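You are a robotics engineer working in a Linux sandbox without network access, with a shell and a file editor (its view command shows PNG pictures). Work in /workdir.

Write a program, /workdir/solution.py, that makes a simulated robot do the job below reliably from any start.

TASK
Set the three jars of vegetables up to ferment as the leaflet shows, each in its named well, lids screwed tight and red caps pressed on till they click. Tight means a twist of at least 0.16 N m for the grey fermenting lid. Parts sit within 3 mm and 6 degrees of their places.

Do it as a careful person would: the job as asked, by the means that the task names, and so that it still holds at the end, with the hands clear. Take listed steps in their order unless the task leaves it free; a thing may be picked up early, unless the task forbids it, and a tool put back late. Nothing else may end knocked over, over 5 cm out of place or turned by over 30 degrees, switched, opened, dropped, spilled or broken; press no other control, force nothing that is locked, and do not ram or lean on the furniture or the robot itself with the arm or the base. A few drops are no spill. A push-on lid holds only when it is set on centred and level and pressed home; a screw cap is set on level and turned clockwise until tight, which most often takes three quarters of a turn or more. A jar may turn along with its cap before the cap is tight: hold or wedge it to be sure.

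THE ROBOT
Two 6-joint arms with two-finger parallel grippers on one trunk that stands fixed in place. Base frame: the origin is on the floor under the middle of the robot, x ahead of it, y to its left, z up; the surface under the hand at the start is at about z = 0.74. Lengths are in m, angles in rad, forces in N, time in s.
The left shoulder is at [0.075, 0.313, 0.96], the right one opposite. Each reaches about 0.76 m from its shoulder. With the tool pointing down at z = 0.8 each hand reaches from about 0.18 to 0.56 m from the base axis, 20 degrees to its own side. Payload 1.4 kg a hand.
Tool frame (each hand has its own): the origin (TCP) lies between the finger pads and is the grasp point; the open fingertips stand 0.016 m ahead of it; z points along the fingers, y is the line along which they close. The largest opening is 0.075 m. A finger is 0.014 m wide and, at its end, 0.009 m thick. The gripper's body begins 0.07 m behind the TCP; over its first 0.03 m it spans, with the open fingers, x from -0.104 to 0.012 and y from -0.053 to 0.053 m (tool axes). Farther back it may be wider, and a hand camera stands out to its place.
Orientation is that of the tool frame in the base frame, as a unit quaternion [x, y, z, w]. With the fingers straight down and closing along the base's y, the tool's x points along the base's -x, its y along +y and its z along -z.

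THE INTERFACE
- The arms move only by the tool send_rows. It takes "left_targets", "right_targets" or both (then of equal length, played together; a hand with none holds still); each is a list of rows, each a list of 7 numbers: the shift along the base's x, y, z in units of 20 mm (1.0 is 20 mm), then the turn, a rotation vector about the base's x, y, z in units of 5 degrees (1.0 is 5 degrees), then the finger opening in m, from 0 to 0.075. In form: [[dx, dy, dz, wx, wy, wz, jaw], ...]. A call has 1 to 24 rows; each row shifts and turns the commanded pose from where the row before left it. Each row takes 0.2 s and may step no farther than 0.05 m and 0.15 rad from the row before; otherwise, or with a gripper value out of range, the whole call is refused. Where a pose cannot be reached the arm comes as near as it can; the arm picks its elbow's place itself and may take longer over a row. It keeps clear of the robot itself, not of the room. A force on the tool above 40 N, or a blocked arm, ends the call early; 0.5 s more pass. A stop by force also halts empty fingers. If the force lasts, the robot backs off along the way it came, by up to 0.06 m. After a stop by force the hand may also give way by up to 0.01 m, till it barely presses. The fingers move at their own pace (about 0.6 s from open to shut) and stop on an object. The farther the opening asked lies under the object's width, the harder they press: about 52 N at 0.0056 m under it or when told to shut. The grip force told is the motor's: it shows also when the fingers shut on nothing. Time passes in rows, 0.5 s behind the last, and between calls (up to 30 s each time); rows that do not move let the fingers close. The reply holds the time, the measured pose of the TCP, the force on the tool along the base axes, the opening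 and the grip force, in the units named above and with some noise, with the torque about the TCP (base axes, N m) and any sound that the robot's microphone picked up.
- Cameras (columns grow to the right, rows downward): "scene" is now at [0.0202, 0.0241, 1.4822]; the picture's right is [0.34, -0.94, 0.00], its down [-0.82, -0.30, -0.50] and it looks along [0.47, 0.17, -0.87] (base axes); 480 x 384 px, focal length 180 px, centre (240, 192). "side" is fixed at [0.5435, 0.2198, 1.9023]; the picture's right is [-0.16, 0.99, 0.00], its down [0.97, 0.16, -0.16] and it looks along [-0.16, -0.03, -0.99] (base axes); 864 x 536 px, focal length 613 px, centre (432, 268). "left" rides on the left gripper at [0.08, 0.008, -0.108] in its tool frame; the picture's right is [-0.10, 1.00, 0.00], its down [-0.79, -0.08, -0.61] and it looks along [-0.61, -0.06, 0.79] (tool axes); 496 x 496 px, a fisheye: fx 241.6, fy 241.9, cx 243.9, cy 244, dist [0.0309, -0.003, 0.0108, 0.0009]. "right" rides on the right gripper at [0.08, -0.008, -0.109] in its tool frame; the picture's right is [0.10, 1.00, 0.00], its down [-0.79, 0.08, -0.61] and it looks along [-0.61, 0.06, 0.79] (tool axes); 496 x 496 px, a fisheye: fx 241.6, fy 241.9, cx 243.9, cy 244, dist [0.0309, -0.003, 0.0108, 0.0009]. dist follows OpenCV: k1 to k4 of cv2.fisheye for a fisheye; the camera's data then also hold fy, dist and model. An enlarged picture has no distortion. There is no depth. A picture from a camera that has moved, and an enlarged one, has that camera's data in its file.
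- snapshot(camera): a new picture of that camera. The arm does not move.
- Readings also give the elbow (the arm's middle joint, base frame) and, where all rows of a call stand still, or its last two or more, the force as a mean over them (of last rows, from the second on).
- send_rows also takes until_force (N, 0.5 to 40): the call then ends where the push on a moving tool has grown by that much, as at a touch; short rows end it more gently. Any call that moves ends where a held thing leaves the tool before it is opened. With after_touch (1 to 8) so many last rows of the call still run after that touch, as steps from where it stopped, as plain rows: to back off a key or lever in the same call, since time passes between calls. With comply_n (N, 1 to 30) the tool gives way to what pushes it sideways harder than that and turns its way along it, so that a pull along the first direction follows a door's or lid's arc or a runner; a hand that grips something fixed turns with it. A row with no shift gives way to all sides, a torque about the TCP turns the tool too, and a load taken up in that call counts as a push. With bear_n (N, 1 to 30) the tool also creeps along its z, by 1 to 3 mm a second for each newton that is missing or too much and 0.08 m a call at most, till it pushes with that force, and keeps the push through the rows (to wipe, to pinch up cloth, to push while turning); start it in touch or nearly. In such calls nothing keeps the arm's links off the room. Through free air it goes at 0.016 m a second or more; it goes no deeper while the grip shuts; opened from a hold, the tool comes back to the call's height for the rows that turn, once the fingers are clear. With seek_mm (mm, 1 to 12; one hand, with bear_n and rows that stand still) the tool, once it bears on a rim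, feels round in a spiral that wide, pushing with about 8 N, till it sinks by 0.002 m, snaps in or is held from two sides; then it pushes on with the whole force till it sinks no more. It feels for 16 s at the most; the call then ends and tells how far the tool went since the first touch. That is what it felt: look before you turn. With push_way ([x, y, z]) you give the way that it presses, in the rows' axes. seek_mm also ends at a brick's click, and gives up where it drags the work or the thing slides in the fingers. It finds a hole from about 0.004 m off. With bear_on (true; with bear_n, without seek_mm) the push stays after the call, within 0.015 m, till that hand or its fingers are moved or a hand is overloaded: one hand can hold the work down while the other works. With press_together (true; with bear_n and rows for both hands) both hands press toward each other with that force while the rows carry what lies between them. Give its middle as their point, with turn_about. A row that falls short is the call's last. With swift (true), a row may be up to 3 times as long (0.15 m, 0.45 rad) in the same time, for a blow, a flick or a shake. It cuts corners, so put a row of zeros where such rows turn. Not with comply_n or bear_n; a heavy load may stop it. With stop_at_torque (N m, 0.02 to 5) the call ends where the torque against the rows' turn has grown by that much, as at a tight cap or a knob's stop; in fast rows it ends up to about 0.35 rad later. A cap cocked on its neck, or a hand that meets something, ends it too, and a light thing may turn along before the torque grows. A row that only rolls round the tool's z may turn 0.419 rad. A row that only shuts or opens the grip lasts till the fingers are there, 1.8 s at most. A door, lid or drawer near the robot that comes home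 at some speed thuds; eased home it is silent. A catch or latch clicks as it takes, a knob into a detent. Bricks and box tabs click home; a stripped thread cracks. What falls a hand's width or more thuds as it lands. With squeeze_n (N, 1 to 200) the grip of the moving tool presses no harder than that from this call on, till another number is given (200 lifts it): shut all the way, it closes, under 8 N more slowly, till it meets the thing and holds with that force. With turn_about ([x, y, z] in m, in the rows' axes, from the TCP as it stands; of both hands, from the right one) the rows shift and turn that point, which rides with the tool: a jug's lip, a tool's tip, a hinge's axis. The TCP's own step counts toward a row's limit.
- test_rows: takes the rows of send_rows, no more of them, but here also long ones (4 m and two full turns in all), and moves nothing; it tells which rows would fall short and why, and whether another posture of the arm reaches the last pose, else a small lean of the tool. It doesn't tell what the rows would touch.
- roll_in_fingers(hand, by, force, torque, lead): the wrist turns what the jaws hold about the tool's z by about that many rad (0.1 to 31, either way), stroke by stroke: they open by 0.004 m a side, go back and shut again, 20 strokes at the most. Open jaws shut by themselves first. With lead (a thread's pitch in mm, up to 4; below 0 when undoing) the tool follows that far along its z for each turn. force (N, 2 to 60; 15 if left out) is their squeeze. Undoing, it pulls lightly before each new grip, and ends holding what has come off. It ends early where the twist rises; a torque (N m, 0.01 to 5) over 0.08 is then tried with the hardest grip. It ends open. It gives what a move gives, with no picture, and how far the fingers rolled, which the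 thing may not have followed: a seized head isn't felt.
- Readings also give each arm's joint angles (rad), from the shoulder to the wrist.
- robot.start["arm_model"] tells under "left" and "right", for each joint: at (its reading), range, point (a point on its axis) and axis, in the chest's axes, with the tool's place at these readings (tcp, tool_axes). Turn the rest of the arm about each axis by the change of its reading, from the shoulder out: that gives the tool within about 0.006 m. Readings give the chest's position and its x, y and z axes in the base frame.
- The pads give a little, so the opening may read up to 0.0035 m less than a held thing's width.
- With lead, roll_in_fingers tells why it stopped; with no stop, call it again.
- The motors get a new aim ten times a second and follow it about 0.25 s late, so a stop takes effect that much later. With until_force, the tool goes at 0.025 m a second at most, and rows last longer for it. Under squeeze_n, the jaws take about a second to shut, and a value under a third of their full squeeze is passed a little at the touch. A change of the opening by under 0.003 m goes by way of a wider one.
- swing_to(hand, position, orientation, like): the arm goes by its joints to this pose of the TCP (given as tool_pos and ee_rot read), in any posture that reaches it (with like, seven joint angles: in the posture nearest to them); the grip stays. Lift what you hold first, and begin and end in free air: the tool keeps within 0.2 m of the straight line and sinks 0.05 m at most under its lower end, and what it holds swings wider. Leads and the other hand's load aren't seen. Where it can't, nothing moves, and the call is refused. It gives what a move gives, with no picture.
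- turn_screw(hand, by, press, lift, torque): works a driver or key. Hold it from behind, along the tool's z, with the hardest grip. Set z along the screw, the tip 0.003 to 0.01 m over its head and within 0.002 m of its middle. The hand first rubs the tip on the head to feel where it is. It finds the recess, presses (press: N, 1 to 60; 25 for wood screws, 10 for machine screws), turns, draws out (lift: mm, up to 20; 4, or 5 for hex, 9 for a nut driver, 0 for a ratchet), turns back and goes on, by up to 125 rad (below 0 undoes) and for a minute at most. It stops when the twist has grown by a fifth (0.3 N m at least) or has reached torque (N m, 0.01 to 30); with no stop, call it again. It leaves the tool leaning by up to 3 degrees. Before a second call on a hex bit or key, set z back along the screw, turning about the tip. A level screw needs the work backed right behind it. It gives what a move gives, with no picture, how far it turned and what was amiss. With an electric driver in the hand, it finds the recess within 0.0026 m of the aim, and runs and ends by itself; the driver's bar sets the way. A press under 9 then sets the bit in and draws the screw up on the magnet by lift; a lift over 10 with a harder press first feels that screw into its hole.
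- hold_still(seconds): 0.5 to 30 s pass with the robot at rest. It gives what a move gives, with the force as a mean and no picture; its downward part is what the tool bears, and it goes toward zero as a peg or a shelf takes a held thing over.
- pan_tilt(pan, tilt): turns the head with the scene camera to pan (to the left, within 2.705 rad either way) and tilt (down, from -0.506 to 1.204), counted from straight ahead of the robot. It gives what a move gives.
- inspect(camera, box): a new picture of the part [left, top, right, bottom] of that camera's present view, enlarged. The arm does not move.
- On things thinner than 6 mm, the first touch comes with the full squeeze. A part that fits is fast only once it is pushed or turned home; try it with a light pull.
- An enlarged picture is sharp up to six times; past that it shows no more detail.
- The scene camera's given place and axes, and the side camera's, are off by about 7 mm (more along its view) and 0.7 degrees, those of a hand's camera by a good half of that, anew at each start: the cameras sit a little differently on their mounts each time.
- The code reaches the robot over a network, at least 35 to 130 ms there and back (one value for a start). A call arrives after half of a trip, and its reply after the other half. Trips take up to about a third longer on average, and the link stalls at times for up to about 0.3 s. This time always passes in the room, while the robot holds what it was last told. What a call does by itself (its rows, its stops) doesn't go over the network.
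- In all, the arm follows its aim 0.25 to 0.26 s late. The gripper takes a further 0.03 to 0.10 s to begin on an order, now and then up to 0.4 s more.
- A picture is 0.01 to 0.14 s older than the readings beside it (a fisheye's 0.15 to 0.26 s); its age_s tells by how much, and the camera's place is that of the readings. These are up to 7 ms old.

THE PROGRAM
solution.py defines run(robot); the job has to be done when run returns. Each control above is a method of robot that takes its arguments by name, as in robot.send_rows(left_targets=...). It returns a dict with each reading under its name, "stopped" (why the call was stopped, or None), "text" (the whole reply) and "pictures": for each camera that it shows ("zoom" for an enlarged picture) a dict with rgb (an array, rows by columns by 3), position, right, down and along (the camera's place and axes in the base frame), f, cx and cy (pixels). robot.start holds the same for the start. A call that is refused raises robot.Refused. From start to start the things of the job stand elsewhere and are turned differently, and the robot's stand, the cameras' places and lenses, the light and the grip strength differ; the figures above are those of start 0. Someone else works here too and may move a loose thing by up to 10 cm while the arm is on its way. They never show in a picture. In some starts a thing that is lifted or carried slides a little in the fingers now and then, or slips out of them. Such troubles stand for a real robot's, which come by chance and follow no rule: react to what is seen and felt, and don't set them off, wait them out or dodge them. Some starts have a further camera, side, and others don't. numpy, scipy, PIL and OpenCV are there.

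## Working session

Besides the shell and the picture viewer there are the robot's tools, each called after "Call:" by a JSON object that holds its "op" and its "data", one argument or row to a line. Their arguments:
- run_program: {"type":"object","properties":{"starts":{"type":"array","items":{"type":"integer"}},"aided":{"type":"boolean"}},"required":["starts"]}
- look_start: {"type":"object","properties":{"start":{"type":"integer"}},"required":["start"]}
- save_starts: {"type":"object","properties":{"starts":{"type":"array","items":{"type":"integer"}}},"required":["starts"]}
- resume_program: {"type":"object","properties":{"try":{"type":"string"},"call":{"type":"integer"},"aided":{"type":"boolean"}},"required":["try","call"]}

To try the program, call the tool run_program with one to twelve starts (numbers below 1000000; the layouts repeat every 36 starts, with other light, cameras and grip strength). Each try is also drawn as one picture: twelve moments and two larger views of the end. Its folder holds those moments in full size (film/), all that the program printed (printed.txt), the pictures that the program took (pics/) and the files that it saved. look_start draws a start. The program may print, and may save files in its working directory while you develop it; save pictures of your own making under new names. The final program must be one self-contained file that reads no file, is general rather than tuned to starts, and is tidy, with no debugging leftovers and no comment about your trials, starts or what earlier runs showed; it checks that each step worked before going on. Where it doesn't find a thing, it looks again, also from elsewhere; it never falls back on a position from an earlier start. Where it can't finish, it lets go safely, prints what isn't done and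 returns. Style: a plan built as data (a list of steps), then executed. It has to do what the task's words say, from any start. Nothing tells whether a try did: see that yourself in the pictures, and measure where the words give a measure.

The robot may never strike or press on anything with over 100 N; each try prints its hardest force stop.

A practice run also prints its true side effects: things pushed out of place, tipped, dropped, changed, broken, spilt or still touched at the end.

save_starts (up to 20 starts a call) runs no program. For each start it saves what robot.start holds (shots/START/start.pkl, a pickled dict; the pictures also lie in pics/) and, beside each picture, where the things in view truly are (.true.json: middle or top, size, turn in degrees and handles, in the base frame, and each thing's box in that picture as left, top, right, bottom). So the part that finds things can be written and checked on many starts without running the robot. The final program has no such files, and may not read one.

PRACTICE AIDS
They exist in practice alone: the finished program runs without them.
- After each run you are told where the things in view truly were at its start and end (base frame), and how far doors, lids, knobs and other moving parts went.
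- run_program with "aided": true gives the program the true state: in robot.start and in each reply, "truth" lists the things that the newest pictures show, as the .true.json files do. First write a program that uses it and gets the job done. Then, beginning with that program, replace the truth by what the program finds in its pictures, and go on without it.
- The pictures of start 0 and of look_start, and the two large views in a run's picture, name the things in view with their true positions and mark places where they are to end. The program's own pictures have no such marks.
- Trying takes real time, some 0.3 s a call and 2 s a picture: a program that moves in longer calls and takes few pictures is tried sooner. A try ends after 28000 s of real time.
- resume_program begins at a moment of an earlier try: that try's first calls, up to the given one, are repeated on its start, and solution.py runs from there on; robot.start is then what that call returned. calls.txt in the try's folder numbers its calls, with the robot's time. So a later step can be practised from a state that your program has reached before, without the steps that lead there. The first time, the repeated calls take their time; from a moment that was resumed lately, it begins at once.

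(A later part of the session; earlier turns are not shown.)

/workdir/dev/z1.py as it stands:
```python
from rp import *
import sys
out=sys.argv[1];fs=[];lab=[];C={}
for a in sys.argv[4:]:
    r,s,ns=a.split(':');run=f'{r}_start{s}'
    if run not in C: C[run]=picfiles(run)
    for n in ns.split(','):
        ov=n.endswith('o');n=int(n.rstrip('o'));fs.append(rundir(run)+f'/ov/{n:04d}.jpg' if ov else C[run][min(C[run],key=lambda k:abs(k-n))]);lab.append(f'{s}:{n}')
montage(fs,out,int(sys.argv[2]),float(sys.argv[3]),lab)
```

```bash
cd /workdir/dev && echo $PYTHONPATH; cat src/40_sight.py
```

```text
# ---------------------------------------------------------------------------- seeing

def blueness(tones):
    return tones[..., 1] - tones[..., 0]


class Look:
    """A picture, the way to locate its camera, and the colour that the table has in it."""

    def __init__(self, view, locate, table_tone):
        self.view, self.locate, self.table_tone, self.colours = view, locate, table_tone, {}

    def local(self, points):
        return carry(inverse(self.locate()[0]), points)

    def likeness(self, colour, points):
        """How much the picture has this colour at these points of the room, from 0 to 1."""
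        if colour not in self.colours:
            vivid = norm(COLOURS[colour][:2])
            leeway = [0.07 + 0.17 * vivid, 0.07 + 0.17 * vivid, 0.24 + 0.3 * min(vivid, 0.6)]
            apart = (self.view.tone - self.table_tone - COLOURS[colour]) / leeway
            self.colours[colour] = np.exp(-0.5 * (apart ** 2).sum(-1)).astype(np.float32)
        return sample(self.colours[colour], self.view.project(self.local(points)))


@dataclass
class Fit:
    twist: np.ndarray
    information: np.ndarray
    pull: np.ndarray
    share: float
    points: np.ndarray
    likeness: float = 0.0


def doubt_in(thing, fit):
    """How many times less than usual a fit is to be trusted; rack and leaflet are modelled roughly."""
    return (1 if fit.share > 0.65 else 3) * (5 if thing.kind in ("rack", "leaflet") else 1)


class Sight:
    """Finds the things with the head's and the hands' cameras and keeps track of them."""

    FURNITURE = ("leaflet", "stand", "rack")
    PARTS = ("jar", "cap", "float", "weight", "lid", "airlock")
    HEAD_SPREAD = spreads(7, 14, 0.7, 0.7)

    def __init__(self, robot, belief, arms):
        self.robot, self.belief, self.arms = robot, belief, arms
        self.head = belief.add(self.HEAD_SPREAD)
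        self.lens = {name: View(robot.start["pictures"][name]) for name in ("scene", *arms)}
        self.tones, self.table, self.aimed, self.mirages = {}, None, set(), []
        self.things = [Thing(belief, kind) for kind in self.FURNITURE]
        self.things += [Thing(belief, kind, name) for kind in ("well", "jar") for name in VEGETABLES]
        self.things += [Thing(belief, kind) for kind in self.PARTS[1:] for _ in VEGETABLES]

    def all(self, kind):
        return [thing for thing in self.things if thing.kind == kind]

    def one(self, kind, colour=None):
        return next(thing for thing in self.all(kind) if colour in (None, thing.colour))

    def placed(self):
        """The things whose place is known, with their poses."""
        return [(thing, thing.frame) for thing in self.things if thing.is_known()]

    def lose(self, thing):
        """Forgets where a thing is, and with it all that sat on it."""
        for other in self.things:
            if other.parent is thing:
                self.lose(other)
        thing.last_seen, thing.known, thing.parent, thing.home, thing.strayed = thing.middle, False, None, False, True

    def inside_table(self, points):
        """How far points lie inside the table's edges."""
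        sides = unit(np.roll(self.table, -1, 0) - self.table)
        offsets = points[..., None, :2] - self.table
        return (sides[:, 0] * offsets[..., 1] - sides[:, 1] * offsets[..., 0]).min(-1)

    def table_points(self, step, margin=0.0):
        low, high = self.table.min(0), self.table.max(0)
        points = grid(np.arange(low[0], high[0], step), np.arange(low[1], high[1], step), [TABLE_Z])
        return points[self.inside_table(points) > margin]

    def cells(self, across, along, overlap=0.06):
        """The corners of the table's parts, when it is divided so; they overlap by that share."""
        sides = sorted((self.table[1] - self.table[0], self.table[3] - self.table[0]), key=norm)
        sides = np.array(sides) / [[across], [along]]
        cells = grid(range(across), range(along))[:, None] + grid(*[[-overlap, 1 + overlap]] * 2)
        return np.insert(self.table[0] + cells @ sides, 2, TABLE_Z, axis=-1)

    def onto_furniture(self, points):
        """Points of the table, lifted onto the stand or the rack where they lie under one."""
        for thing, frame in self.placed():
            if thing.kind in ("stand", "rack"):
                under = shape_distance(thing.shape, carry(inverse(frame), points + 0.008 * UP)) < 0
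                points = points + under[:, None] * thing.shape.height * UP
        return points

    # ---- taking pictures

    def take(self, camera, box=None):
        if box is None:
            view = View(self.robot.snapshot(camera=camera)["pictures"][camera])
            self.lens[camera] = view
        else:
            view = View(self.robot.inspect(camera=camera, box=[float(edge) for edge in box])["pictures"]["zoom"])
        if camera == "scene":
            look = Look(view, lambda: self.belief.join(fixed(view.told), self.head), None)
        else:
            arm = self.arms[camera]
            arm.follow(view.told @ inverse(arm.camera_in_tool))
            look = Look(view, arm.locate_camera, None)
        if self.table is None:
            self.table = self.find_table(look)
        points = look.local(self.table_points(0.012))
        tones = sample(view.tone, view.project(points))[view.shows(points)]
        least = blueness(self.tones[camera]) - 0.15 if camera in self.tones else -1.0
        tones = tones[(tones[:, 2] > 3.9) & (blueness(tones) > least)]
        if len(tones) > 40:
            self.tones[camera] = np.median(tones[blueness(tones) > np.percentile(blueness(tones), 80) - 0.06], 0)
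        look.table_tone = self.tones.get(camera, self.tones.get("scene"))
        if look.table_tone is None:
            raise Trouble("the table is not in view")
        return look

    def box_round(self, camera, points, least):
        """A box of the camera's shape round these points of its frame, at least that many pixels high."""
        lens = self.lens[camera]
        pixels = lens.project(points)
        shape = lens.size / lens.size[1]
        half = shape * min(max((np.ptp(pixels, axis=0) / shape).max(), least), 0.75 * lens.size[1]) / 2
        middle = np.clip((pixels.min(0) + pixels.max(0)) / 2, half, lens.size - half)
        return np.r_[middle - half, middle + half]

    @staticmethod
    def find_table(look):
        """Corners of the table, the bluest patch of its size, counter-clockwise."""
        blue = cv2.GaussianBlur(blueness(look.view.tone), (0, 0), 0.7)
        xs, ys = span(0.7, 0.01), span(1.3, 0.01)
        cells, size = grid(xs, ys, [0.0]), (TABLE_SIZE / 0.01).round().astype(int)
        level, best = None, (-np.inf, None)
        for frame in pose([0.55, 0.2, TABLE_Z]) @ spin(span(25 * DEG, 1 * DEG)):
            points = look.local(carry(frame, cells))
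            shown, values = look.view.shows(points), sample(blue, look.view.project(points))
            level = np.percentile(values[shown], 92) - 0.15 if level is None else level
            votes = (((values - level) / 0.08).clip(-1, 1) * shown).reshape(len(xs), len(ys))
            score = cv2.boxFilter(votes, -1, size[::-1].tolist(), borderType=cv2.BORDER_CONSTANT)
            best = max(best, (score.max(), frame @ pose(cells[score.argmax()])), key=lambda choice: choice[0])
        if best[0] < 0:
            raise Trouble("the table is not in view")
        return carry(best[1], np.c_[[(-1, -1), (1, -1), (1, 1), (-1, 1)] * TABLE_SIZE / 2, np.zeros(4)])[:, :2]

    # ---- measuring things that are roughly known

    def unhidden(self, look, points, others):
        """Which of these points of the room the picture shows, given the other things."""
        camera = look.locate()[0]
        shown = look.view.shows(carry(inverse(camera), points))
        middle, eye = points.mean(0), camera[:3, 3]
        reach, way = norm(points - middle, axis=1).max() + 0.11, unit(eye - middle)
        for other, frame in others:
            if other.shape.prism or norm(np.cross(frame[:3, 3] - middle, way)) < reach:
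                local = carry(inverse(frame), np.r_[points, [eye]])
                shown &= ~hidden_by(other.shape, local[:-1], local[-1])
        return shown

    @staticmethod
    def is_veiled(look, thing, others):
        """Whether a thing is seen through the wall of a clear one, other than its own base."""
        ray = np.linspace(thing.middle, look.locate()[0][:3, 3], 60)
        return any(shape_distance(other.shape, carry(inverse(frame), ray)).min() < 0.003 for other, frame in others
                   if other.kind in ("jar", "airlock") and other is not thing.parent and not thing.shape.prism)

    def visible_outline(self, look, shape, frame, others):
        """The rows of a shape's outline that show with it at this pose, and their share of all."""
        eye = (inverse(frame) @ look.locate()[0])[:3, 3]
        rows = outline(shape, eye, 2.5 * norm(eye) / look.view.focal[0])
        shown = self.unhidden(look, carry(frame, rows[:, :3]), others)
        return rows[shown], shown.mean()

    def fit(self, look, thing, frame, prior, others):
        """Fits a thing's outline, starting from this pose in the room."""
        camera = look.locate()[0]
        seen = inverse(camera) @ frame
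        rows = self.visible_outline(look, thing.shape, frame, others)[0]
        twist = search_outline(look.view, seen, rows, prior) if len(rows) >= 10 else np.zeros(6)
        fit = Fit(*fit_outline(look.view, seen, lambda at: self.visible_outline(look, thing.shape, camera @ at, others)[0],
                               twist, prior, (2.0, 1.3, 1.0)))
        if thing.shape.dye and not (thing.known and thing.parent):
            points = carry(frame @ nudge(fit.twist), np.array(thing.shape.dye) * MM)
            likeness = look.likeness(thing.colour, points)[self.unhidden(look, points, others)]
            if len(likeness) > 3:
                fit.likeness = likeness.mean()
                fit.share *= min((0.65 if thing.known else 0.4) + 2 * fit.likeness, 1.0)
        return fit

    def absorb(self, look, seen, slopes, fit, doubt=1.0):
        """Takes a fit in, no firmer than the outline's model deserves."""
        points = carry(seen, fit.points)
        middle, size = points.mean(0), norm(points.std(0))
        blur = doubt * np.hypot(0.3 * norm(middle) / look.view.focal[0], 0.12 * MM)
        floor = np.diag([blur ** 2] * 3 + [(1.5 * blur / size) ** 2] * 3)
        floor[:3, :3] += np.outer(middle, middle) * (0.7 * blur / size) ** 2
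        about = adjoint(inverse(seen) @ pose(middle))
        damping = np.linalg.inv(np.eye(6) + fit.information @ about @ floor @ about.T)
        self.belief.absorb(slopes, damping @ fit.information, damping @ fit.pull)

    def measure(self, look, thing, placed):
        """Whether a thing is where it is thought to be, or close by; None if the picture cannot tell."""
        others = [entry for entry in placed if entry[0] is not thing]
        frame = thing.frame
        seen, slopes = relative(thing.locate(), look.locate())
        rows, showing = self.visible_outline(look, thing.shape, frame, others)
        if len(rows) < 16 or (showing < 0.3 and not thing.shape.prism):
            return None
        fit = self.fit(look, thing, frame, self.belief.spread(slopes), others)
        if fit.share < 0.7 and showing > 0.5:
            play = slopes[:, thing.part] * thing.play
            wider = self.fit(look, thing, frame, self.belief.spread(slopes) + play @ play.T, others)
            if wider.share > max(fit.share + 0.15, 0.6):
                self.belief.loosen(thing.part, thing.play)
                fit = wider
        thing.match = fit.share
        if fit.share < 0.45:
            plain = showing > 0.7 and len(rows) > 30 and not self.is_veiled(look, thing, others)
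            return False if plain and fit.share * fit.likeness < 0.15 else None
        self.absorb(look, seen, slopes, fit, doubt_in(thing, fit))
        return True

    def register(self, look, placed):
        """Lays the outlines of all things on the picture at once, where the camera's place is too vague."""
        outlines = {}
        for thing, frame in placed:
            if thing.kind not in ("rack", "leaflet") and not thing.in_hand():
                rows = self.visible_outline(look, thing.shape, frame, [entry for entry in placed if entry[0] is not thing])[0]
                outlines[thing] = np.c_[carry(frame, rows[:, :3]), rows[:, 3:] @ frame[:3, :3].T]
        world = np.concatenate([np.zeros((0, 6)), *outlines.values()])
        if len(world) < 60 or sum(len(rows) > 10 for rows in outlines.values()) < 2:
            return
        frame, moves = max(outlines, key=lambda thing: len(outlines[thing]) * (thing.kind != "stand")).locate()
        moves = np.r_[(adjoint(pose(-frame[:3, 3])) @ moves)[:3], 0 * moves[3:]]
        seen, slopes = relative((np.eye(4), moves), look.locate())
        prior, flow = self.belief.spread(slopes), look.view.flow(seen, world[::10, :3])
        if np.einsum("nij,jk,nik->", flow, prior, flow) / len(flow) < 6 ** 2:
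            return
        twist = search_outline(look.view, seen, world, prior)
        fit = Fit(*fit_outline(look.view, seen, lambda at: world[look.view.shows(carry(at, world[:, :3]))],
                               twist, prior, (4.0, 3.0, 2.0, 1.5)))
        if fit.share > 0.3:
            self.absorb(look, seen, slopes, fit, 5.0)

    def observe(self, look, things):
        """Measures these things in one picture; tells of each whether it is there."""
        self.register(look, self.placed())
        verdicts = {}
        for thing in things:
            if thing.is_known():
                verdicts[thing] = self.measure(look, thing, self.placed())
        return verdicts

    # ---- finding things anew

    def scan(self, look, thing, places, stance):
        """The best of these places for a thing in one stance: a list of (score, pose)."""
        shape, camera = thing.shape, look.locate()[0]
        places = places[look.view.shows(look.local(places + (stance @ [0, 0, shape.height / 2, 1])[:3]))]
        colour = np.ones(len(places))
        if shape.dye:
            dye = carry(stance, np.array(shape.dye) * MM)
            for some in (dye[::len(dye) // 3], dye):
                colour = look.likeness(thing.colour, places[:, None] + some).mean(1) if len(places) else colour
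                places, colour = places[colour > 0.2], colour[colour > 0.2]
        if not len(places):
            return []
        best = np.argsort(-colour)[:800 if shape.prism else None]
        places, colour = places[best], colour[best]
        frames = pose(places) @ stance
        eyes = (inverse(frames) @ camera)[:, :3, 3]
        facing, usual = np.arctan2(eyes[:, 1], eyes[:, 0]), np.median(eyes, 0)
        turned = frames @ spin((facing - np.arctan2(usual[1], usual[0])) * (not shape.prism))
        rows = outline(shape, usual, 2 * MM)
        points, pixels, normals = look.view.trace(inverse(camera) @ turned, rows[::max(len(rows) // 60, 1)])
< truncated lines 285-298 >
...sts) for trial in trials
                 for score, frame in self.scan(rest, wanted[0], *trial)]
        for score, look, frame in sorted(finds, key=lambda find: -find[0]):
            rivals = sum(norm((fit[2] - frame) @ [0, 0, shape.height / 2, 1]) < 0.03 for fit in fits)
            if (len(fits) < 8 * len(wanted) and rivals < 5 and self.is_vacant(shape, frame, placed)
                    and not self.is_mirage(shape, frame)):
                fit = self.fit_resting(look, wanted[0], frame, placed)
                showing = self.visible_outline(look, shape, frame, placed)[1]
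                merit = fit.share * min(showing + 0.35, 1.0) * min(0.6 + 1.2 * score, 1.0) * (0.92 if lean(frame) > 1 else 1.0)
                fits.append((merit, look, frame @ nudge(fit.twist)))
        waiting = list(wanted)
        for merit, look, frame in sorted(fits, key=lambda fit: -fit[0]):
            if waiting and merit > (0.45 if shape.dye or lean(frame) > 1 else 0.55) and self.is_vacant(shape, frame, self.placed()):
                self.lay(waiting[-1], frame, 25)
                self.adopt(look, waiting.pop())

    @staticmethod
    def table_spread(shape, frame, across, twirl):
        """Spread of something that rests on the table; upright round things have no turn to speak of."""
        return spreads(across, 0.3, 0.2, twirl if shape.prism or lean(frame) > 1 else 0.0)

    def fit_resting(self, look, thing, frame, others):
        """Fits a thing's outline, taking it to rest on the table close to this pose."""
        about = adjoint(pose(axes=frame[:3, :3].T)) * self.table_spread(thing.shape, frame, 4, 3)
        return self.fit(look, thing, frame, about @ about.T, others)

    def lay(self, thing, frame, across):
        """Takes a thing to rest on the table, to within so many mm."""
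        thing.put(None, frame, self.table_spread(thing.shape, frame, across, 5), self.table_spread(thing.shape, frame, 10, 6))

    def adopt(self, look, thing):
        """Ties a thing that was just found to the picture that it was found in."""
        seen, slopes = relative(thing.locate(), look.locate())
        play = slopes[:, thing.part] * thing.play / 8
        others = [entry for entry in self.placed() if entry[0] is not thing]
        fit = self.fit(look, thing, thing.frame, play @ play.T + 1e-8 * np.eye(6), others)
        self.absorb(look, seen, slopes, fit, doubt_in(thing, fit) * (3 if thing.kind == "stand" else 1))

    @staticmethod
    def is_vacant(shape, frame, placed):
        """Whether a shape at this pose would leave the known things their room."""
        core = [(0, 0, shape.height / 2 / MM)] + [point for radius, bottom, top in shape.bodies
                                                  for point in ring(0.7 * radius, (bottom + top) / 2, 6)]
        core = carry(frame, np.array(core) * MM)
        return all(shape_distance(other.shape, carry(inverse(at), core)).min() > 0 for other, at in placed)

    def is_mirage(self, shape, frame):
        """Whether a close look has already shown that no such thing rests so."""
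        return any(other is shape and norm((frame - at) @ [0, 0, shape.height / 2, 1]) < 0.02 and frame[:3, 2] @ at[:3, 2] > 0.7
                   for other, at in self.mirages)

    def missing(self, kind):
        """Groups of like things of a kind whose place is not known."""
        lost = [thing for thing in self.all(kind) if not thing.known]
        return [[thing for thing in lost if thing.colour == colour] for colour in dict.fromkeys(t.colour for t in lost)]

    def unexplained(self, look):
        """A picture with only those lines left that may lie over the table and belong to no known thing."""
        corners = np.c_[self.table, np.full(4, TABLE_Z)]
        free = look.view.silhouette(look.local((corners[:, None] + np.array([(0, 0, 0), *ring(0.02, 0.035, 4)])).reshape(-1, 3)))
        for thing, frame in self.placed():
            if thing.kind != "well":
                free &= ~look.view.silhouette(look.local(carry(frame, hull_of(thing.shape))))
        return Look(look.view.only(free), look.locate, look.table_tone)

    @staticmethod
    def promising(looks, thing, places, stance):
        """The places, best first, over which a picture shows the thing's colour or, for a clear one, edges unaccounted for."""
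        shape = thing.shape
        height = carry(stance, np.mean(shape.dye, 0) * MM if shape.dye else 0.65 * shape.height * UP)[2]
        points, promise = places + height * UP, np.zeros(len(places))
        for look in looks:
            local = look.local(points)
            if shape.dye:
                aside = shape.bodies[0][0] * 0.7 * MM * np.array(ring(1, 0, 3))
                likely = look.likeness(thing.colour, points[:, None] + aside).mean(1)
            else:
                blur = 7 * MM * look.view.focal[0] / np.median(local[:, 2].clip(0.1))
                likely = sample(cv2.GaussianBlur(norm(look.view.lines, axis=2), (0, 0), blur), look.view.project(local))
            promise = np.maximum(promise, likely * look.view.shows(local))
        return places[np.argsort(-promise)[:(promise > 0.16).sum()]]

    def search(self, looks, kinds, near=None, fallen=False):
        """Finds what is missing of these kinds in these pictures; if asked, near a point, and also what has fallen over."""
        for wanted in [group for kind in kinds for group in self.missing(kind)]:
            thing, shape = wanted[0], wanted[0].shape
            rests = looks if shape.dye else [self.unexplained(look) for look in looks]
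            places = self.table_points(0.008 if shape.prism else 0.0035)
            if near is not None:
                places = places[norm(places[:, :2] - near[:2], axis=1) < 0.2]
            if shape.prism:
                foot = hull_of(shape)[hull_of(shape)[:, 2] == 0]
                places = places[self.unhidden(looks[0], places + shape.dye[0][2] * MM * UP, self.placed())]
                trials = [(places[self.inside_table(places[:, None] + carry(stance, foot)).min(1) > -0.03], stance)
                          for stance in spin(span(0.7 if thing.kind == "leaflet" else np.pi / 2, 0.05))]
            else:
                trials, places = [], self.onto_furniture(places)
                for angle in (0, *shape.falls * fallen):
                    ways = stances(shape, [angle])
                    likely = self.promising(rests, thing, places[::2 if len(ways) > 1 and shape.dye else 1], ways[0])
                    trials += [(likely[:None if len(ways) == 1 or shape.dye else 900], stance) for stance in ways]
            self.discover(looks, rests, wanted, trials)

    def name_wells(self, looks):
        """Gives each well of the stand the vegetable whose colour its floor has."""
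        stand = self.one("stand")
        seats = pose([[0, step * WELL_PITCH, WELL_FLOOR] for step in (-1, 0, 1)])
        floors = carry(stand.frame @ seats, np.array(ring(8, 0)) * MM)
        likeness = np.max([[(look.likeness(name, floors) * look.view.shows(look.local(floors))).mean(1)
                            for name in VEGETABLES] for look in looks], 0)
        order = max(itertools.permutations(range(3)), key=lambda order: likeness[range(3), order].sum())
        if np.sort(likeness[range(3), order])[1] < 0.15:
            raise Trouble("the wells' colours are not to be seen")
        for name, index in zip(VEGETABLES, order):
            self.one("well", name).put(stand, seats[index], spreads(0.15, 0.1, 0.1), np.zeros(6))

    def gauge_head(self, look):
        """Learns from the stand's size in an enlarged picture how far along its view the head's camera sits."""
        stand = self.one("stand")
        self.belief.loosen(self.head, [0, 0, self.HEAD_SPREAD[2], 0, 0, 0])
        self.belief.loosen(stand.part, stand.play / 2)
        self.measure(look, stand, self.placed())

    def unsettle(self, share):
        """Grows less sure of the cameras, the arms and the things' places, in case an early fit was a false one."""
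        self.belief.loosen(self.head, share * self.HEAD_SPREAD)
        for arm in self.arms.values():
            self.belief.loosen(arm.offsets, np.full(6, share * 0.02))
            self.belief.loosen(arm.foot, share * arm.FOOT_SPREAD)
        for thing in self.things:
            if thing.known and not isinstance(thing.parent, Thing):
                self.belief.loosen(thing.part, share * thing.play)

    def survey(self):
        """Checks all things with the head's camera and looks for the missing; the arms must be aside."""
        camera = self.take("scene").locate()[0]
        stand = self.one("stand")
        before = stand.frame

        def zoom(corners):
            return self.take("scene", self.box_round("scene", carry(inverse(camera), np.r_[corners, corners + 0.08 * UP]), 70))

        whole = zoom(self.cells(1, 1)[0])
        for thing, there in self.observe(whole, [self.one(kind) for kind in self.FURNITURE]).items():
            thing.known = there is not False
        self.search([whole], self.FURNITURE)
        if not stand.known:
            raise Trouble("the stand is not to be seen")
        if (stand.frame.T @ before)[0, 0] < 0:
            stand.rest = stand.rest @ spin(np.pi)
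        if not self.one("well").known:
            self.gauge_head(zoom(carry(stand.frame, hull_of(stand.shape))))
        looks = [zoom(corners) for corners in self.cells(2, 3)]
        if not self.one("well").known:
            self.name_wells(looks)
        verdicts = [self.observe(look, self.things) for look in looks]
        for thing in self.things:
            said = [verdict.get(thing) for verdict in verdicts]
            if (thing.parent is None or thing.kind == "cap") and not thing.shape.prism and False in said and True not in said:
                self.lose(thing)
        self.search(looks, self.PARTS)
        self.search(looks, [kind for kind in self.PARTS if SHAPES[kind].dye and any(thing.strayed for thing in self.all(kind))],
                    fallen=True)

    # ---- the hands' cameras

    def hand_look(self, side, box=None):
        """A picture of a hand's camera in which the gripper itself is left out."""
        arm = self.arms[side]
        if side not in self.aimed:
            self.aim_camera(arm)
        look = self.take(side, box)
        tool = relative(arm.locate(), look.locate())[0]
        for corners in (on_finger(FINGER_HULL, arm.opening, 1), on_finger(FINGER_HULL, arm.opening, -1), np.array(PALM_HULL) * MM):
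            look.view.open[look.view.silhouette(carry(tool, corners))] = 0
        return look

    def aim_camera(self, arm):
        """Learns from the open fingertips how a hand's camera sits on its mount."""
        rows = finger_outline(arm.opening)
        look = self.take(arm.side, self.box_round(arm.side, carry(inverse(arm.camera_in_tool), rows[:, :3]), 200))
        seen, slopes = relative(arm.locate(), look.locate())
        prior = self.belief.spread(slopes)
        twist = search_outline(look.view, seen, rows, prior)
        fit = Fit(*fit_outline(look.view, seen, lambda at: rows, twist, prior, (4.0, 3.0, 2.0, 1.3, 1.0)))
        if fit.share > 0.7:
            self.absorb(look, seen, slopes, fit)
            self.aimed.add(arm.side)

    def glance(self, side):
        """Measures all that a hand's whole picture shows; gives the picture and the verdicts."""
        look = self.hand_look(side)
        eye = look.locate()[0][:3, 3]
        near = [thing for thing, frame in self.placed()
                if thing.kind not in ("rack", "leaflet") and norm(frame[:3, 3] - eye) < 0.5]
        plainness = {"stand": 0, "well": 2, "jar": 2, "airlock": 3}
        return look, self.observe(look, sorted(near, key=lambda thing: (plainness.get(thing.kind, 1), norm(thing.middle - eye))))

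    def comb(self, side, middle):
        """Looks for all that is missing in a hand's enlarged pictures of the table round a point."""
        whole = self.glance(side)[0]
        camera = self.arms[side].locate_camera()[0]
        for corners in sorted(self.cells(4, 10, 0.2), key=lambda corners: norm(corners.mean(0) - middle))[:4]:
            if any(self.missing(kind) for kind in self.PARTS):
                look = self.hand_look(side, self.box_round(side, carry(inverse(camera), corners), 120))
                self.search([look], self.PARTS, corners.mean(0), fallen=True)
        self.search([whole], ["jar"], middle, fallen=True)

    def close_look(self, side, things, margin):
        """An enlarged picture of these things from a hand's camera."""
        camera = self.arms[side].locate_camera()[0]
        points = np.concatenate([carry(thing.frame, outline(thing.shape, (inverse(thing.frame) @ camera)[:3, 3], 0.004)[:, :3])
                                 for thing in things])
        points = (points[:, None] + margin * np.r_[np.eye(3), -np.eye(3)]).reshape(-1, 3)
        return self.hand_look(side, self.box_round(side, carry(inverse(camera), points), 120))

    def peer(self, side, things, context=(), margin=0.01):
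        """Measures these things in an enlarged picture of a hand's camera."""
        return self.observe(self.close_look(side, things, margin), [*context, *things])

    def rests_otherwise(self, side, thing):
        """Whether a close picture shows that a part stands or lies in another way; if so, that is taken in."""
        shape, others = thing.shape, [entry for entry in self.placed() if entry[0] is not thing]
        look = self.close_look(side, [thing], 0.01 + 0.3 * shape.height * (lean(thing.frame) > 1))
        places = self.onto_furniture(thing.middle * [1, 1, 0] + grid(span(0.03, 0.003), span(0.03, 0.003), [TABLE_Z]))
        frames, plainest = [], shape.lathes[0].profile
        for angle in (0, *shape.falls):
            finds = [find for stance in stances(shape, [angle]) for find in self.scan(look, thing, places, stance)[:2]]
            frames += [frame for _, frame in sorted(finds, key=lambda find: -find[0])[:4]]
        frames += [frame @ pose(height * UP, turn(np.pi * frame[2, :3])) for frame in [thing.frame, *frames]
                   if abs(frame[2, 2]) < 0.1 for height in {shape.height, (plainest[0][1] + plainest[-1][1]) * MM}]
        frames = [thing.frame] + [frame for frame in frames if self.is_vacant(shape, frame, others)]
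        fits = [self.fit_resting(look, thing, frame, others) for frame in frames]
        distances = norm(look.local(np.array(frames)[:, :3, 3]), axis=1)
        evidence = distances / distances[0] * [len(fit.points) * (fit.share - 0.25) for fit in fits]
        fit, frame = fits[evidence.argmax()], frames[evidence.argmax()]
        if fit.share < 0.6 or evidence.max() < max(thing.conviction * evidence[0], 25) or frame[:3, 2] @ frames[0][:3, 2] > 0.9:
            return False
        self.lay(thing, frame @ nudge(fit.twist), 5)
        self.adopt(look, thing)
        thing.conviction *= 1.12
        return True
```

```bash
cd /workdir/dev && sed -n '1,90p' ../runs/038_start45/log.txt | grep -v FOUND | cut -c1-200; python z1.py m.png 3 1.0 038:45:7o,11o,13o,15o,20o,25o
```

```text
STEP look round  try 0 call 0 cpu 1 wall 0
  drv 1 l n16 at[101.1 621.0 1019.0] miss[1.1 1.0 -1.0] F[-0.3 -0.3 -0.9] Tz -0.01 w 75.1  
  drv 2 r n23 at[97.8 -621.0 1019.3] miss[-2.2 -1.0 -0.7] F[-0.2 1.8 -1.4] Tz 0.00 w 75.0  
  look 6  
  look 13 lea:0.52[-11.2 -4.4 -0.0] rac:0.95 
  look 13 lea:0.62[12.8 6.7 0.3] sta:0.95 rac:0.91 wel:0.99 wel:1.00 wel:1.00 
  look 13 sta:0.99 wel:1.00 
  look 13 rac:0.97 
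  look 13 lea:0.74[7.6 6.5 0.1] sta:0.99 rac:0.93 wel:1.00 
  look 13  
  SURVEY missing ['cap', 'airlock']
  drv 14 l n22 at[418.5 114.0 935.1] miss[-0.1 1.5 1.9] F[-3.7 1.4 -0.2] Tz 0.07 w 75.1  
  look 16 sta:0.92[0.4 1.3 -3.4] wei:0.82 cap:0.99 flo:0.96 wei:0.88 lid:0.92 lid:0.87 wel:0.99 wel:1.00 wel:1.00 jar:0.90 jar:0.91 
  drv 21 l n22 at[98.3 608.0 1017.4] miss[0.1 -0.0 -0.2] F[-0.2 2.2 1.5] Tz -0.03 w 75.1  
  drv 22 r n21 at[418.5 -160.0 933.7] miss[-1.6 3.8 0.5] F[-0.8 0.4 0.2] Tz -0.02 w 75.0  
  look 24 sta:0.83 flo:0.99 lid:0.90 flo:0.85 cap:1.00 cap:1.00 lid:0.97 wel:1.00 wel:1.00 air:0.69 
  drv 29 r n21 at[91.7 -614.0 1023.4] miss[-1.0 1.6 1.0] F[0.8 0.1 -0.7] Tz -0.01 w 75.0  
  drv 30 l n19 at[408.0 319.6 931.4] miss[-0.6 -0.0 -1.8] F[-2.8 0.1 -0.2] Tz 0.04 w 75.1  
  look 31 sta:0.91[-3.9 2.4 -3.3] wei:0.81 wei:0.89 wei:0.94 lid:0.80 flo:0.97 cap:1.00 jar:0.77 wel:1.00 wel:1.00 jar:0.81 wel:1.00 air:0.54 
  drv 36 l n19 at[105.1 612.8 1015.5] miss[0.3 0.5 0.0] F[-0.6 0.8 -1.1] Tz -0.00 w 75.1  
  drv 37 r n17 at[422.1 -367.1 932.9] miss[0.3 2.6 -0.3] F[-3.6 0.6 -0.9] Tz 0.03 w 75.0  
  look 38 flo:0.93[2.9 2.1 0.1] flo:1.00 lid:0.88 cap:1.00 air:0.75 
  drv 43 r n17 at[84.0 -619.0 1019.1] miss[-1.3 -1.0 -0.9] F[-1.3 0.9 -1.3] Tz -0.01 w 75.0  
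  drv 44 l n16 at[411.3 527.3 934.6] miss[-1.4 -1.0 1.4] F[-3.4 -1.3 -0.7] Tz -0.00 w 75.1  
  look 45 wei:0.85[-1.8 2.9 2.1] lid:0.88 wei:0.88 jar:0.89 jar:0.70 
  drv 50 l n17 at[602.1 133.5 880.7] miss[-1.9 -1.2 -0.9] F[-2.9 0.9 -0.4] Tz 0.01 w 75.1  
  look 51 sta:0.99 flo:0.99 lid:0.87 cap:1.00 jar:0.86 air:0.64 
  drv 57 l n29 at[108.8 616.2 1015.3] miss[1.5 4.2 1.1] F[0.3 2.5 0.0] Tz -0.03 w 75.1  
  drv 59 r n29 at[605.7 -172.6 882.9] miss[-0.1 0.1 1.4] F[-3.6 0.2 1.0] Tz -0.02 w 75.0  
  look 60 cap:0.99[3.8 0.9 1.5] lid:0.94 flo:0.96 air:0.67 
  drv 66 r n29 at[83.8 -620.4 1020.0] miss[-1.5 -0.8 -0.9] F[-0.2 -1.8 0.8] Tz -0.04 w 75.0  
  drv 68 l n27 at[621.4 325.0 903.8] miss[0.7 2.4 -0.0] F[-0.4 -0.6 1.4] Tz 0.00 w 75.1  
  look 69 wei:0.88 jar:0.85 jar:0.77 jar:0.83 air:0.84 
  drv 75 l n27 at[107.5 611.6 1014.5] miss[-0.5 0.2 0.4] F[1.2 1.6 0.3] Tz 0.00 w 75.1  
  drv 77 r n28 at[635.1 -360.7 906.0] miss[1.4 1.6 2.2] F[-5.9 0.9 0.1] Tz -0.02 w 75.0  
  look 78 air:0.83 
  drv 84 r n28 at[82.8 -619.3 1020.4] miss[-2.0 0.6 -0.7] F[0.4 -1.0 0.6] Tz -0.04 w 75.0  
  drv 86 l n25 at[596.7 510.2 881.8] miss[-2.8 0.1 0.4] F[-2.5 -0.6 0.6] Tz 0.06 w 75.1  
  look 87 jar:0.80 jar:0.71 
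STEP make room  try 0 call 91 cpu 75 wall 298
PICK jar left at[742.5 384.2 792.5] cost 1.80 tilt 55 short 0.0 place ('[406.7 416.2 740.0]', '[0.0 0.0 1.0]')
  drv 92 l n20 at[732.9 379.8 875.8] miss[-0.8 -0.8 0.7] F[0.5 0.8 1.4] Tz -0.06 w 75.1  
  look 93 jar:0.77 air:0.48 
  look 94 jar:0.86[-0.3 0.2 -0.2]  jar-true[-5.3 -2.8 0.5] lean 0.2/0
  drv 95 l n8 at[733.4 383.4 820.7] miss[-0.9 2.6 -1.6] F[-5.0 -0.5 1.0] Tz -0.02 w 75.1  
  look 96 jar:0.53[-0.5 1.1 0.0]  jar-true[-5.3 -3.0 0.5] lean 0.2/0
  grip 97 (0.0,) -> 57.2 f 52.2 moved[-0.4 0.4 -0.1]
  drv 98 l n5 at[730.2 380.7 834.7] miss[-3.7 -1.5 -11.3] F[4.2 -0.3 -3.8] Tz 0.01 w 57.2  
  drv 101 l n51 at[396.3 412.9 837.8] miss[-2.2 -1.4 -3.0] F[-0.7 -0.5 -1.2] Tz 0.03 w 57.2  
  look 102 sta:0.74[2.8 0.9 2.7] wei:0.92 wei:0.87 lid:0.75 wei:0.87 jar:0.60 jar:0.60 wel:1.00 air:0.54 
  look 103 jar:0.58[0.1 -0.3 0.1]  jar*-true[-7.4 -1.4 0.8] lean 1.5/2
  drv 104 l n6 at[397.3 414.1 824.2] miss[-0.9 0.7 -0.9] F[0.0 -0.3 -0.6] Tz 0.00 w 57.2  
  drv 105 l n2 at[399.4 414.8 821.5] miss[1.1 0.5 1.4] F[-1.7 -1.7 0.7] Tz -0.00 w 57.2 p0  foot 740.4 true 415 419 793 81 1
  grip 106 (0.075,) -> 74.9 f 0.0 moved[4.4 0.2 3.8]
  drv 107 l n13 at[412.3 416.7 890.7] miss[7.9 1.4 10.7] F[0.9 0.1 -2.4] Tz -0.01 w 74.9  
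  look 108 jar:0.86[0.3 -0.0 0.5]  jar-true[-8.0 -2.0 0.5] lean 0.0/0
  drv 110 l n35 at[108.6 614.9 1012.7] miss[0.3 3.2 0.1] F[0.6 -2.2 -1.6] Tz 0.01 w 74.9  
END kraut 
END beet 
END carrot 
UNDONE [] calls 110 cpu 85 wall 347[ WARN:0@0.440] global loadsave.cpp:275 findDecoder imread_('/workdir/runs/038_start45/ov/0007.jpg'): can't open/read file: check file path/integrity
[ WARN:0@0.440] global loadsave.cpp:275 findDecoder imread_('/workdir/runs/038_start45/ov/0011.jpg'): can't open/read file: check file path/integrity
[ WARN:0@0.443] global loadsave.cpp:275 findDecoder imread_('/workdir/runs/038_start45/ov/0015.jpg'): can't open/read file: check file path/integrity
[ WARN:0@0.443] global loadsave.cpp:275 findDecoder imread_('/workdir/runs/038_start45/ov/0020.jpg'): can't open/read file: check file path/integrity
[ WARN:0@0.443] global loadsave.cpp:275 findDecoder imread_('/workdir/runs/038_start45/ov/0025.jpg'): can't open/read file: check file path/integrity
Traceback (most recent call last):
  File "/workdir/dev/z1.py", line 9, in <module>
    montage(fs,out,int(sys.argv[2]),float(sys.argv[3]),lab)
    ~~~~~~~^^^^^^^^^^^^^^^^^^^^^^^^^^^^^^^^^^^^^^^^^^^^^^^^
  File "/workdir/dev/montage.py", line 4, in montage
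    h=max(i.shape[0] for i in ims); w=max(i.shape[1] for i in ims)
  File "/workdir/dev/montage.py", line 4, in <genexpr>
    h=max(i.shape[0] for i in ims); w=max(i.shape[1] for i in ims)
          ^^^^^^^
AttributeError: 'NoneType' object has no attribute 'shape'
```

```bash
cd /workdir/dev && grep -h 'FOUND leaflet' ../runs/03[68]_start{9,45,81,117}/log.txt; grep -h 'FOUND leaflet' ../runs/0*/log.txt | awk '{print $(NF-1)}' | sort | uniq -c; sed -n 283,300p src/40_sight.py; cat w7.py; python z1.py m.png 2 1.4 038:45:6,6o,13o 036:45:13o
```

```text
  FOUND leaflet [715.2 102.0 872.5] lean 0 [-0.0 -0.0 1.0] share 0.86 None
  FOUND leaflet [713.5 102.4 872.5] lean 0 [-0.0 -0.0 1.0] share 0.81 None
  FOUND leaflet [677.2 103.4 872.5] lean 0 [0.0 0.0 1.0] share 0.57 None
  FOUND leaflet [668.9 -36.0 872.5] lean 0 [0.0 0.0 1.0] share 0.65 None
  FOUND leaflet [706.0 98.7 872.5] lean 0 [-0.0 -0.0 1.0] share 0.81 None
  FOUND leaflet [705.0 99.8 872.5] lean 0 [-0.0 -0.0 1.0] share 0.86 None
  FOUND leaflet [694.1 122.3 872.5] lean 0 [-0.0 0.0 1.0] share 0.74 None
  FOUND leaflet [693.6 121.7 872.5] lean 0 [-0.0 0.0 1.0] share 0.74 None
      2 0.45
      1 0.47
      2 0.48
      1 0.49
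      1 0.57
      1 0.65
      1 0.73
      3 0.74
      1 0.75
      1 0.76
      1 0.77
      2 0.78
      2 0.79
      3 0.80
      4 0.81
      3 0.82
      9 0.83
      3 0.85
      4 0.86
      4 0.87
      4 0.88
      2 0.89
      4 0.90
      1 0.91
      4 0.92
      3 0.94
      2 0.96
     11 0.98
      1 0.99
     39 1.00
        points, pixels, normals = look.view.trace(inverse(camera) @ turned, rows[::max(len(rows) // 60, 1)])
        shown = look.view.shows(points)
        blur = max((2.4 if shape.prism else 1.6) * MM * look.view.focal[0] / norm(usual), 1.0)
        score = (look.view.support(pixels, normals, blur) * shown).sum(1) / np.maximum(shown.sum(1), 0.8 * shown.shape[1])
        score *= np.minimum(0.3 + 1.4 * colour, 1) * max(blur / 1.6, 1.0)
        found = []
        while score.max() > 0.15 and len(found) < 6:
            found.append((score.max(), frames[score.argmax()]))
            score[norm(places - places[score.argmax()], axis=1) < (0.05 if shape.prism else 0.012)] = 0
        return found

    def discover(self, looks, rests, wanted, trials):
        """Looks for these like things, by trials of (places, stance), and takes the best fits for them."""
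        shape, placed, fits = wanted[0].shape, self.placed(), []
        finds = [(score, look, frame) for look, rest in zip(looks, rests) for trial in trials
                 for score, frame in self.scan(rest, wanted[0], *trial)]
        for score, look, frame in sorted(finds, key=lambda find: -find[0]):
            rivals = sum(norm((fit[2] - frame) @ [0, 0, shape.height / 2, 1]) < 0.03 for fit in fits)
import rp
from rp import *
from multiprocessing import Pool
def one(run):
    try:
        rp.LOG=open(os.devnull,'w')
        R=Replay(run);n=next(n for n in R.R if R.R[n][0]=='snapshot')
        if R.R[n][2]['pictures'].keys()!={'scene'} or R.R[n+1][0]!='inspect': return None
        R.n=n-1;W=Worker(Counter(R,n-1));S=W.sight;S.take('scene');whole=S.take('scene',[0,0,1,1]);t0=time.process_time();o=[]
        for k in S.FURNITURE:
            S.search([whole],[k]);t=S.one(k);o.append((f1(t.middle[:2]),round(NOTE[-1].share,2)) if t.known else None)
        return int(run.split('start')[1])%36,run.split('/')[-1],o,round(time.process_time()-t0,1)
    except Exception as e: return -1,run,repr(e),0
runs=[r for r in sorted(glob.glob('/workdir/runs/02[1-9]_*')+glob.glob('/workdir/runs/03*')+glob.glob('/workdir/runs/04*')) if os.path.exists(r+'/replies.pkl')]
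seen={}
for r in runs: seen[r.split('start')[1]]=r
for x in sorted((x for x in Pool(2).map(one,list(seen.values())) if x),key=lambda x:x[:2]): print(*x)
```

View /workdir/dev/m.png

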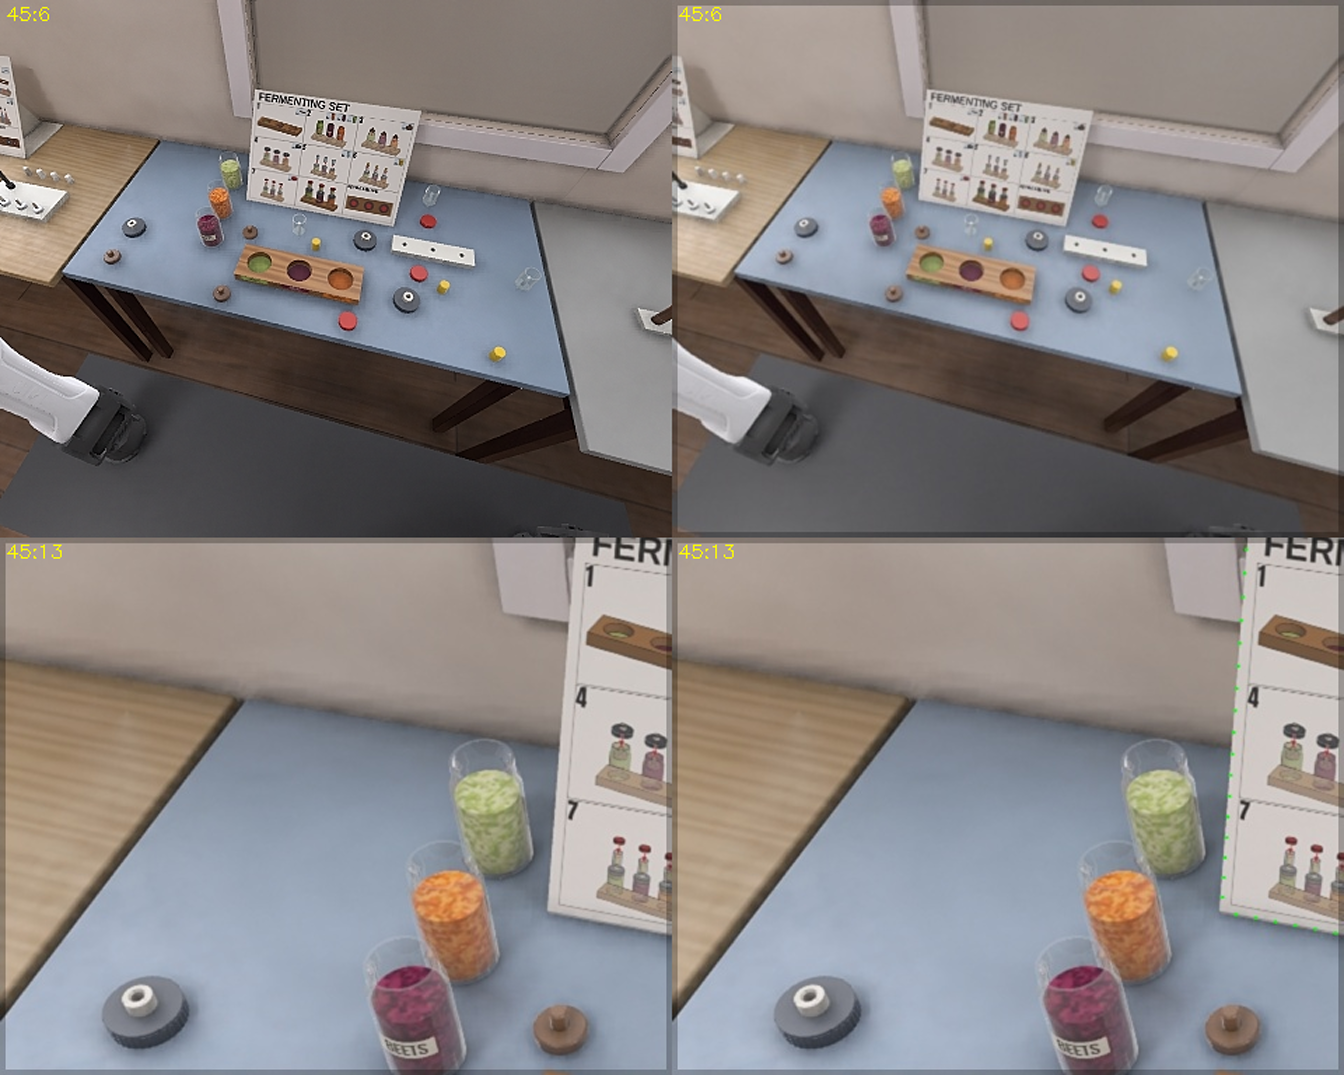

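```bash
cd /workdir/dev && ls && wc -l src/*.py && cat w7.py
```

```text
__pycache__
a1.py
a2.py
a3.py
b1.py
b2.py
ba.pkl
base.py
build.py
c1.py
c2.py
c3.py
c4.py
ck.py
code028.py
code029.py
code030.py
code031.py
code032.py
code033.py
code034.py
code035.py
code036.py
code038.py
combs
e1.py
e2.py
e9.py
ed.py
f1.py
furn0.pkl
furn1.pkl
furn10.pkl
furn11.pkl
furn12.pkl
furn13.pkl
furn14.pkl
furn15.pkl
furn16.pkl
furn17.pkl
furn2.pkl
furn3.pkl
furn4.pkl
furn5.pkl
furn6.pkl
furn7.pkl
furn8.pkl
furn9.pkl
g1.py
g2.py
g3.py
g4.py
h1.py
harness.py
harness_old.py
j1.py
j2.py
j3.py
k1.py
k2.py
k3.py
k4.py
kin0.py
l1.py
l2.py
l3.py
l4.py
lf.py
lib.py
m.png
m2.png
montage.py
o1.txt
o2.txt
ov
p1.py
p2.py
p3.py
pnp0.pkl
pnp006.pkl
pnp4.pkl
probe1.py
q1.py
q2.py
q3.py
q4.py
r1.py
r2.py
r3.sh
rec.py
reg.pkl
rests
room.py
rp.py
s1.py
s9.py
sm.py
sm2.py
smoke.py
src
src_032
src_033
src_034
src_before_drag
src_before_handover
st1.py
t1.py
t2.py
t3.py
t4.py
t5.py
t6.py
t7.py
t8.py
t9.py
topple.py
topple2.py
trial.py
truth.py
truths.pkl
truths.py
tw.py
u1.py
u2.py
u3.py
u4.py
u5.py
u6.py
u7.py
v1.py
vis0.py
w1.py
w10.py
w2.py
w3.py
w4.py
w5.py
w6.py
w7.py
w8.py
w9.py
x1.py
x2.py
x3.py
z1.py
   164 src/00_geometry.py
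   207 src/10_shapes.py
   154 src/20_view.py
   173 src/30_belief.py
   538 src/40_sight.py
   167 src/50_arm.py
   459 src/60_planner.py
   621 src/70_job.py
  2483 total
import rp
from rp import *
from multiprocessing import Pool
def one(run):
    try:
        rp.LOG=open(os.devnull,'w')
        R=Replay(run);n=next(n for n in R.R if R.R[n][0]=='snapshot')
        if R.R[n][2]['pictures'].keys()!={'scene'} or R.R[n+1][0]!='inspect': return None
        R.n=n-1;W=Worker(Counter(R,n-1));S=W.sight;S.take('scene');whole=S.take('scene',[0,0,1,1]);t0=time.process_time();o=[]
        for k in S.FURNITURE:
            S.search([whole],[k]);t=S.one(k);o.append((f1(t.middle[:2]),round(NOTE[-1].share,2)) if t.known else None)
        return int(run.split('start')[1])%36,run.split('/')[-1],o,round(time.process_time()-t0,1)
    except Exception as e: return -1,run,repr(e),0
runs=[r for r in sorted(glob.glob('/workdir/runs/02[1-9]_*')+glob.glob('/workdir/runs/03*')+glob.glob('/workdir/runs/04*')) if os.path.exists(r+'/replies.pkl')]
seen={}
for r in runs: seen[r.split('start')[1]]=r
for x in sorted((x for x in Pool(2).map(one,list(seen.values())) if x),key=lambda x:x[:2]): print(*x)
```

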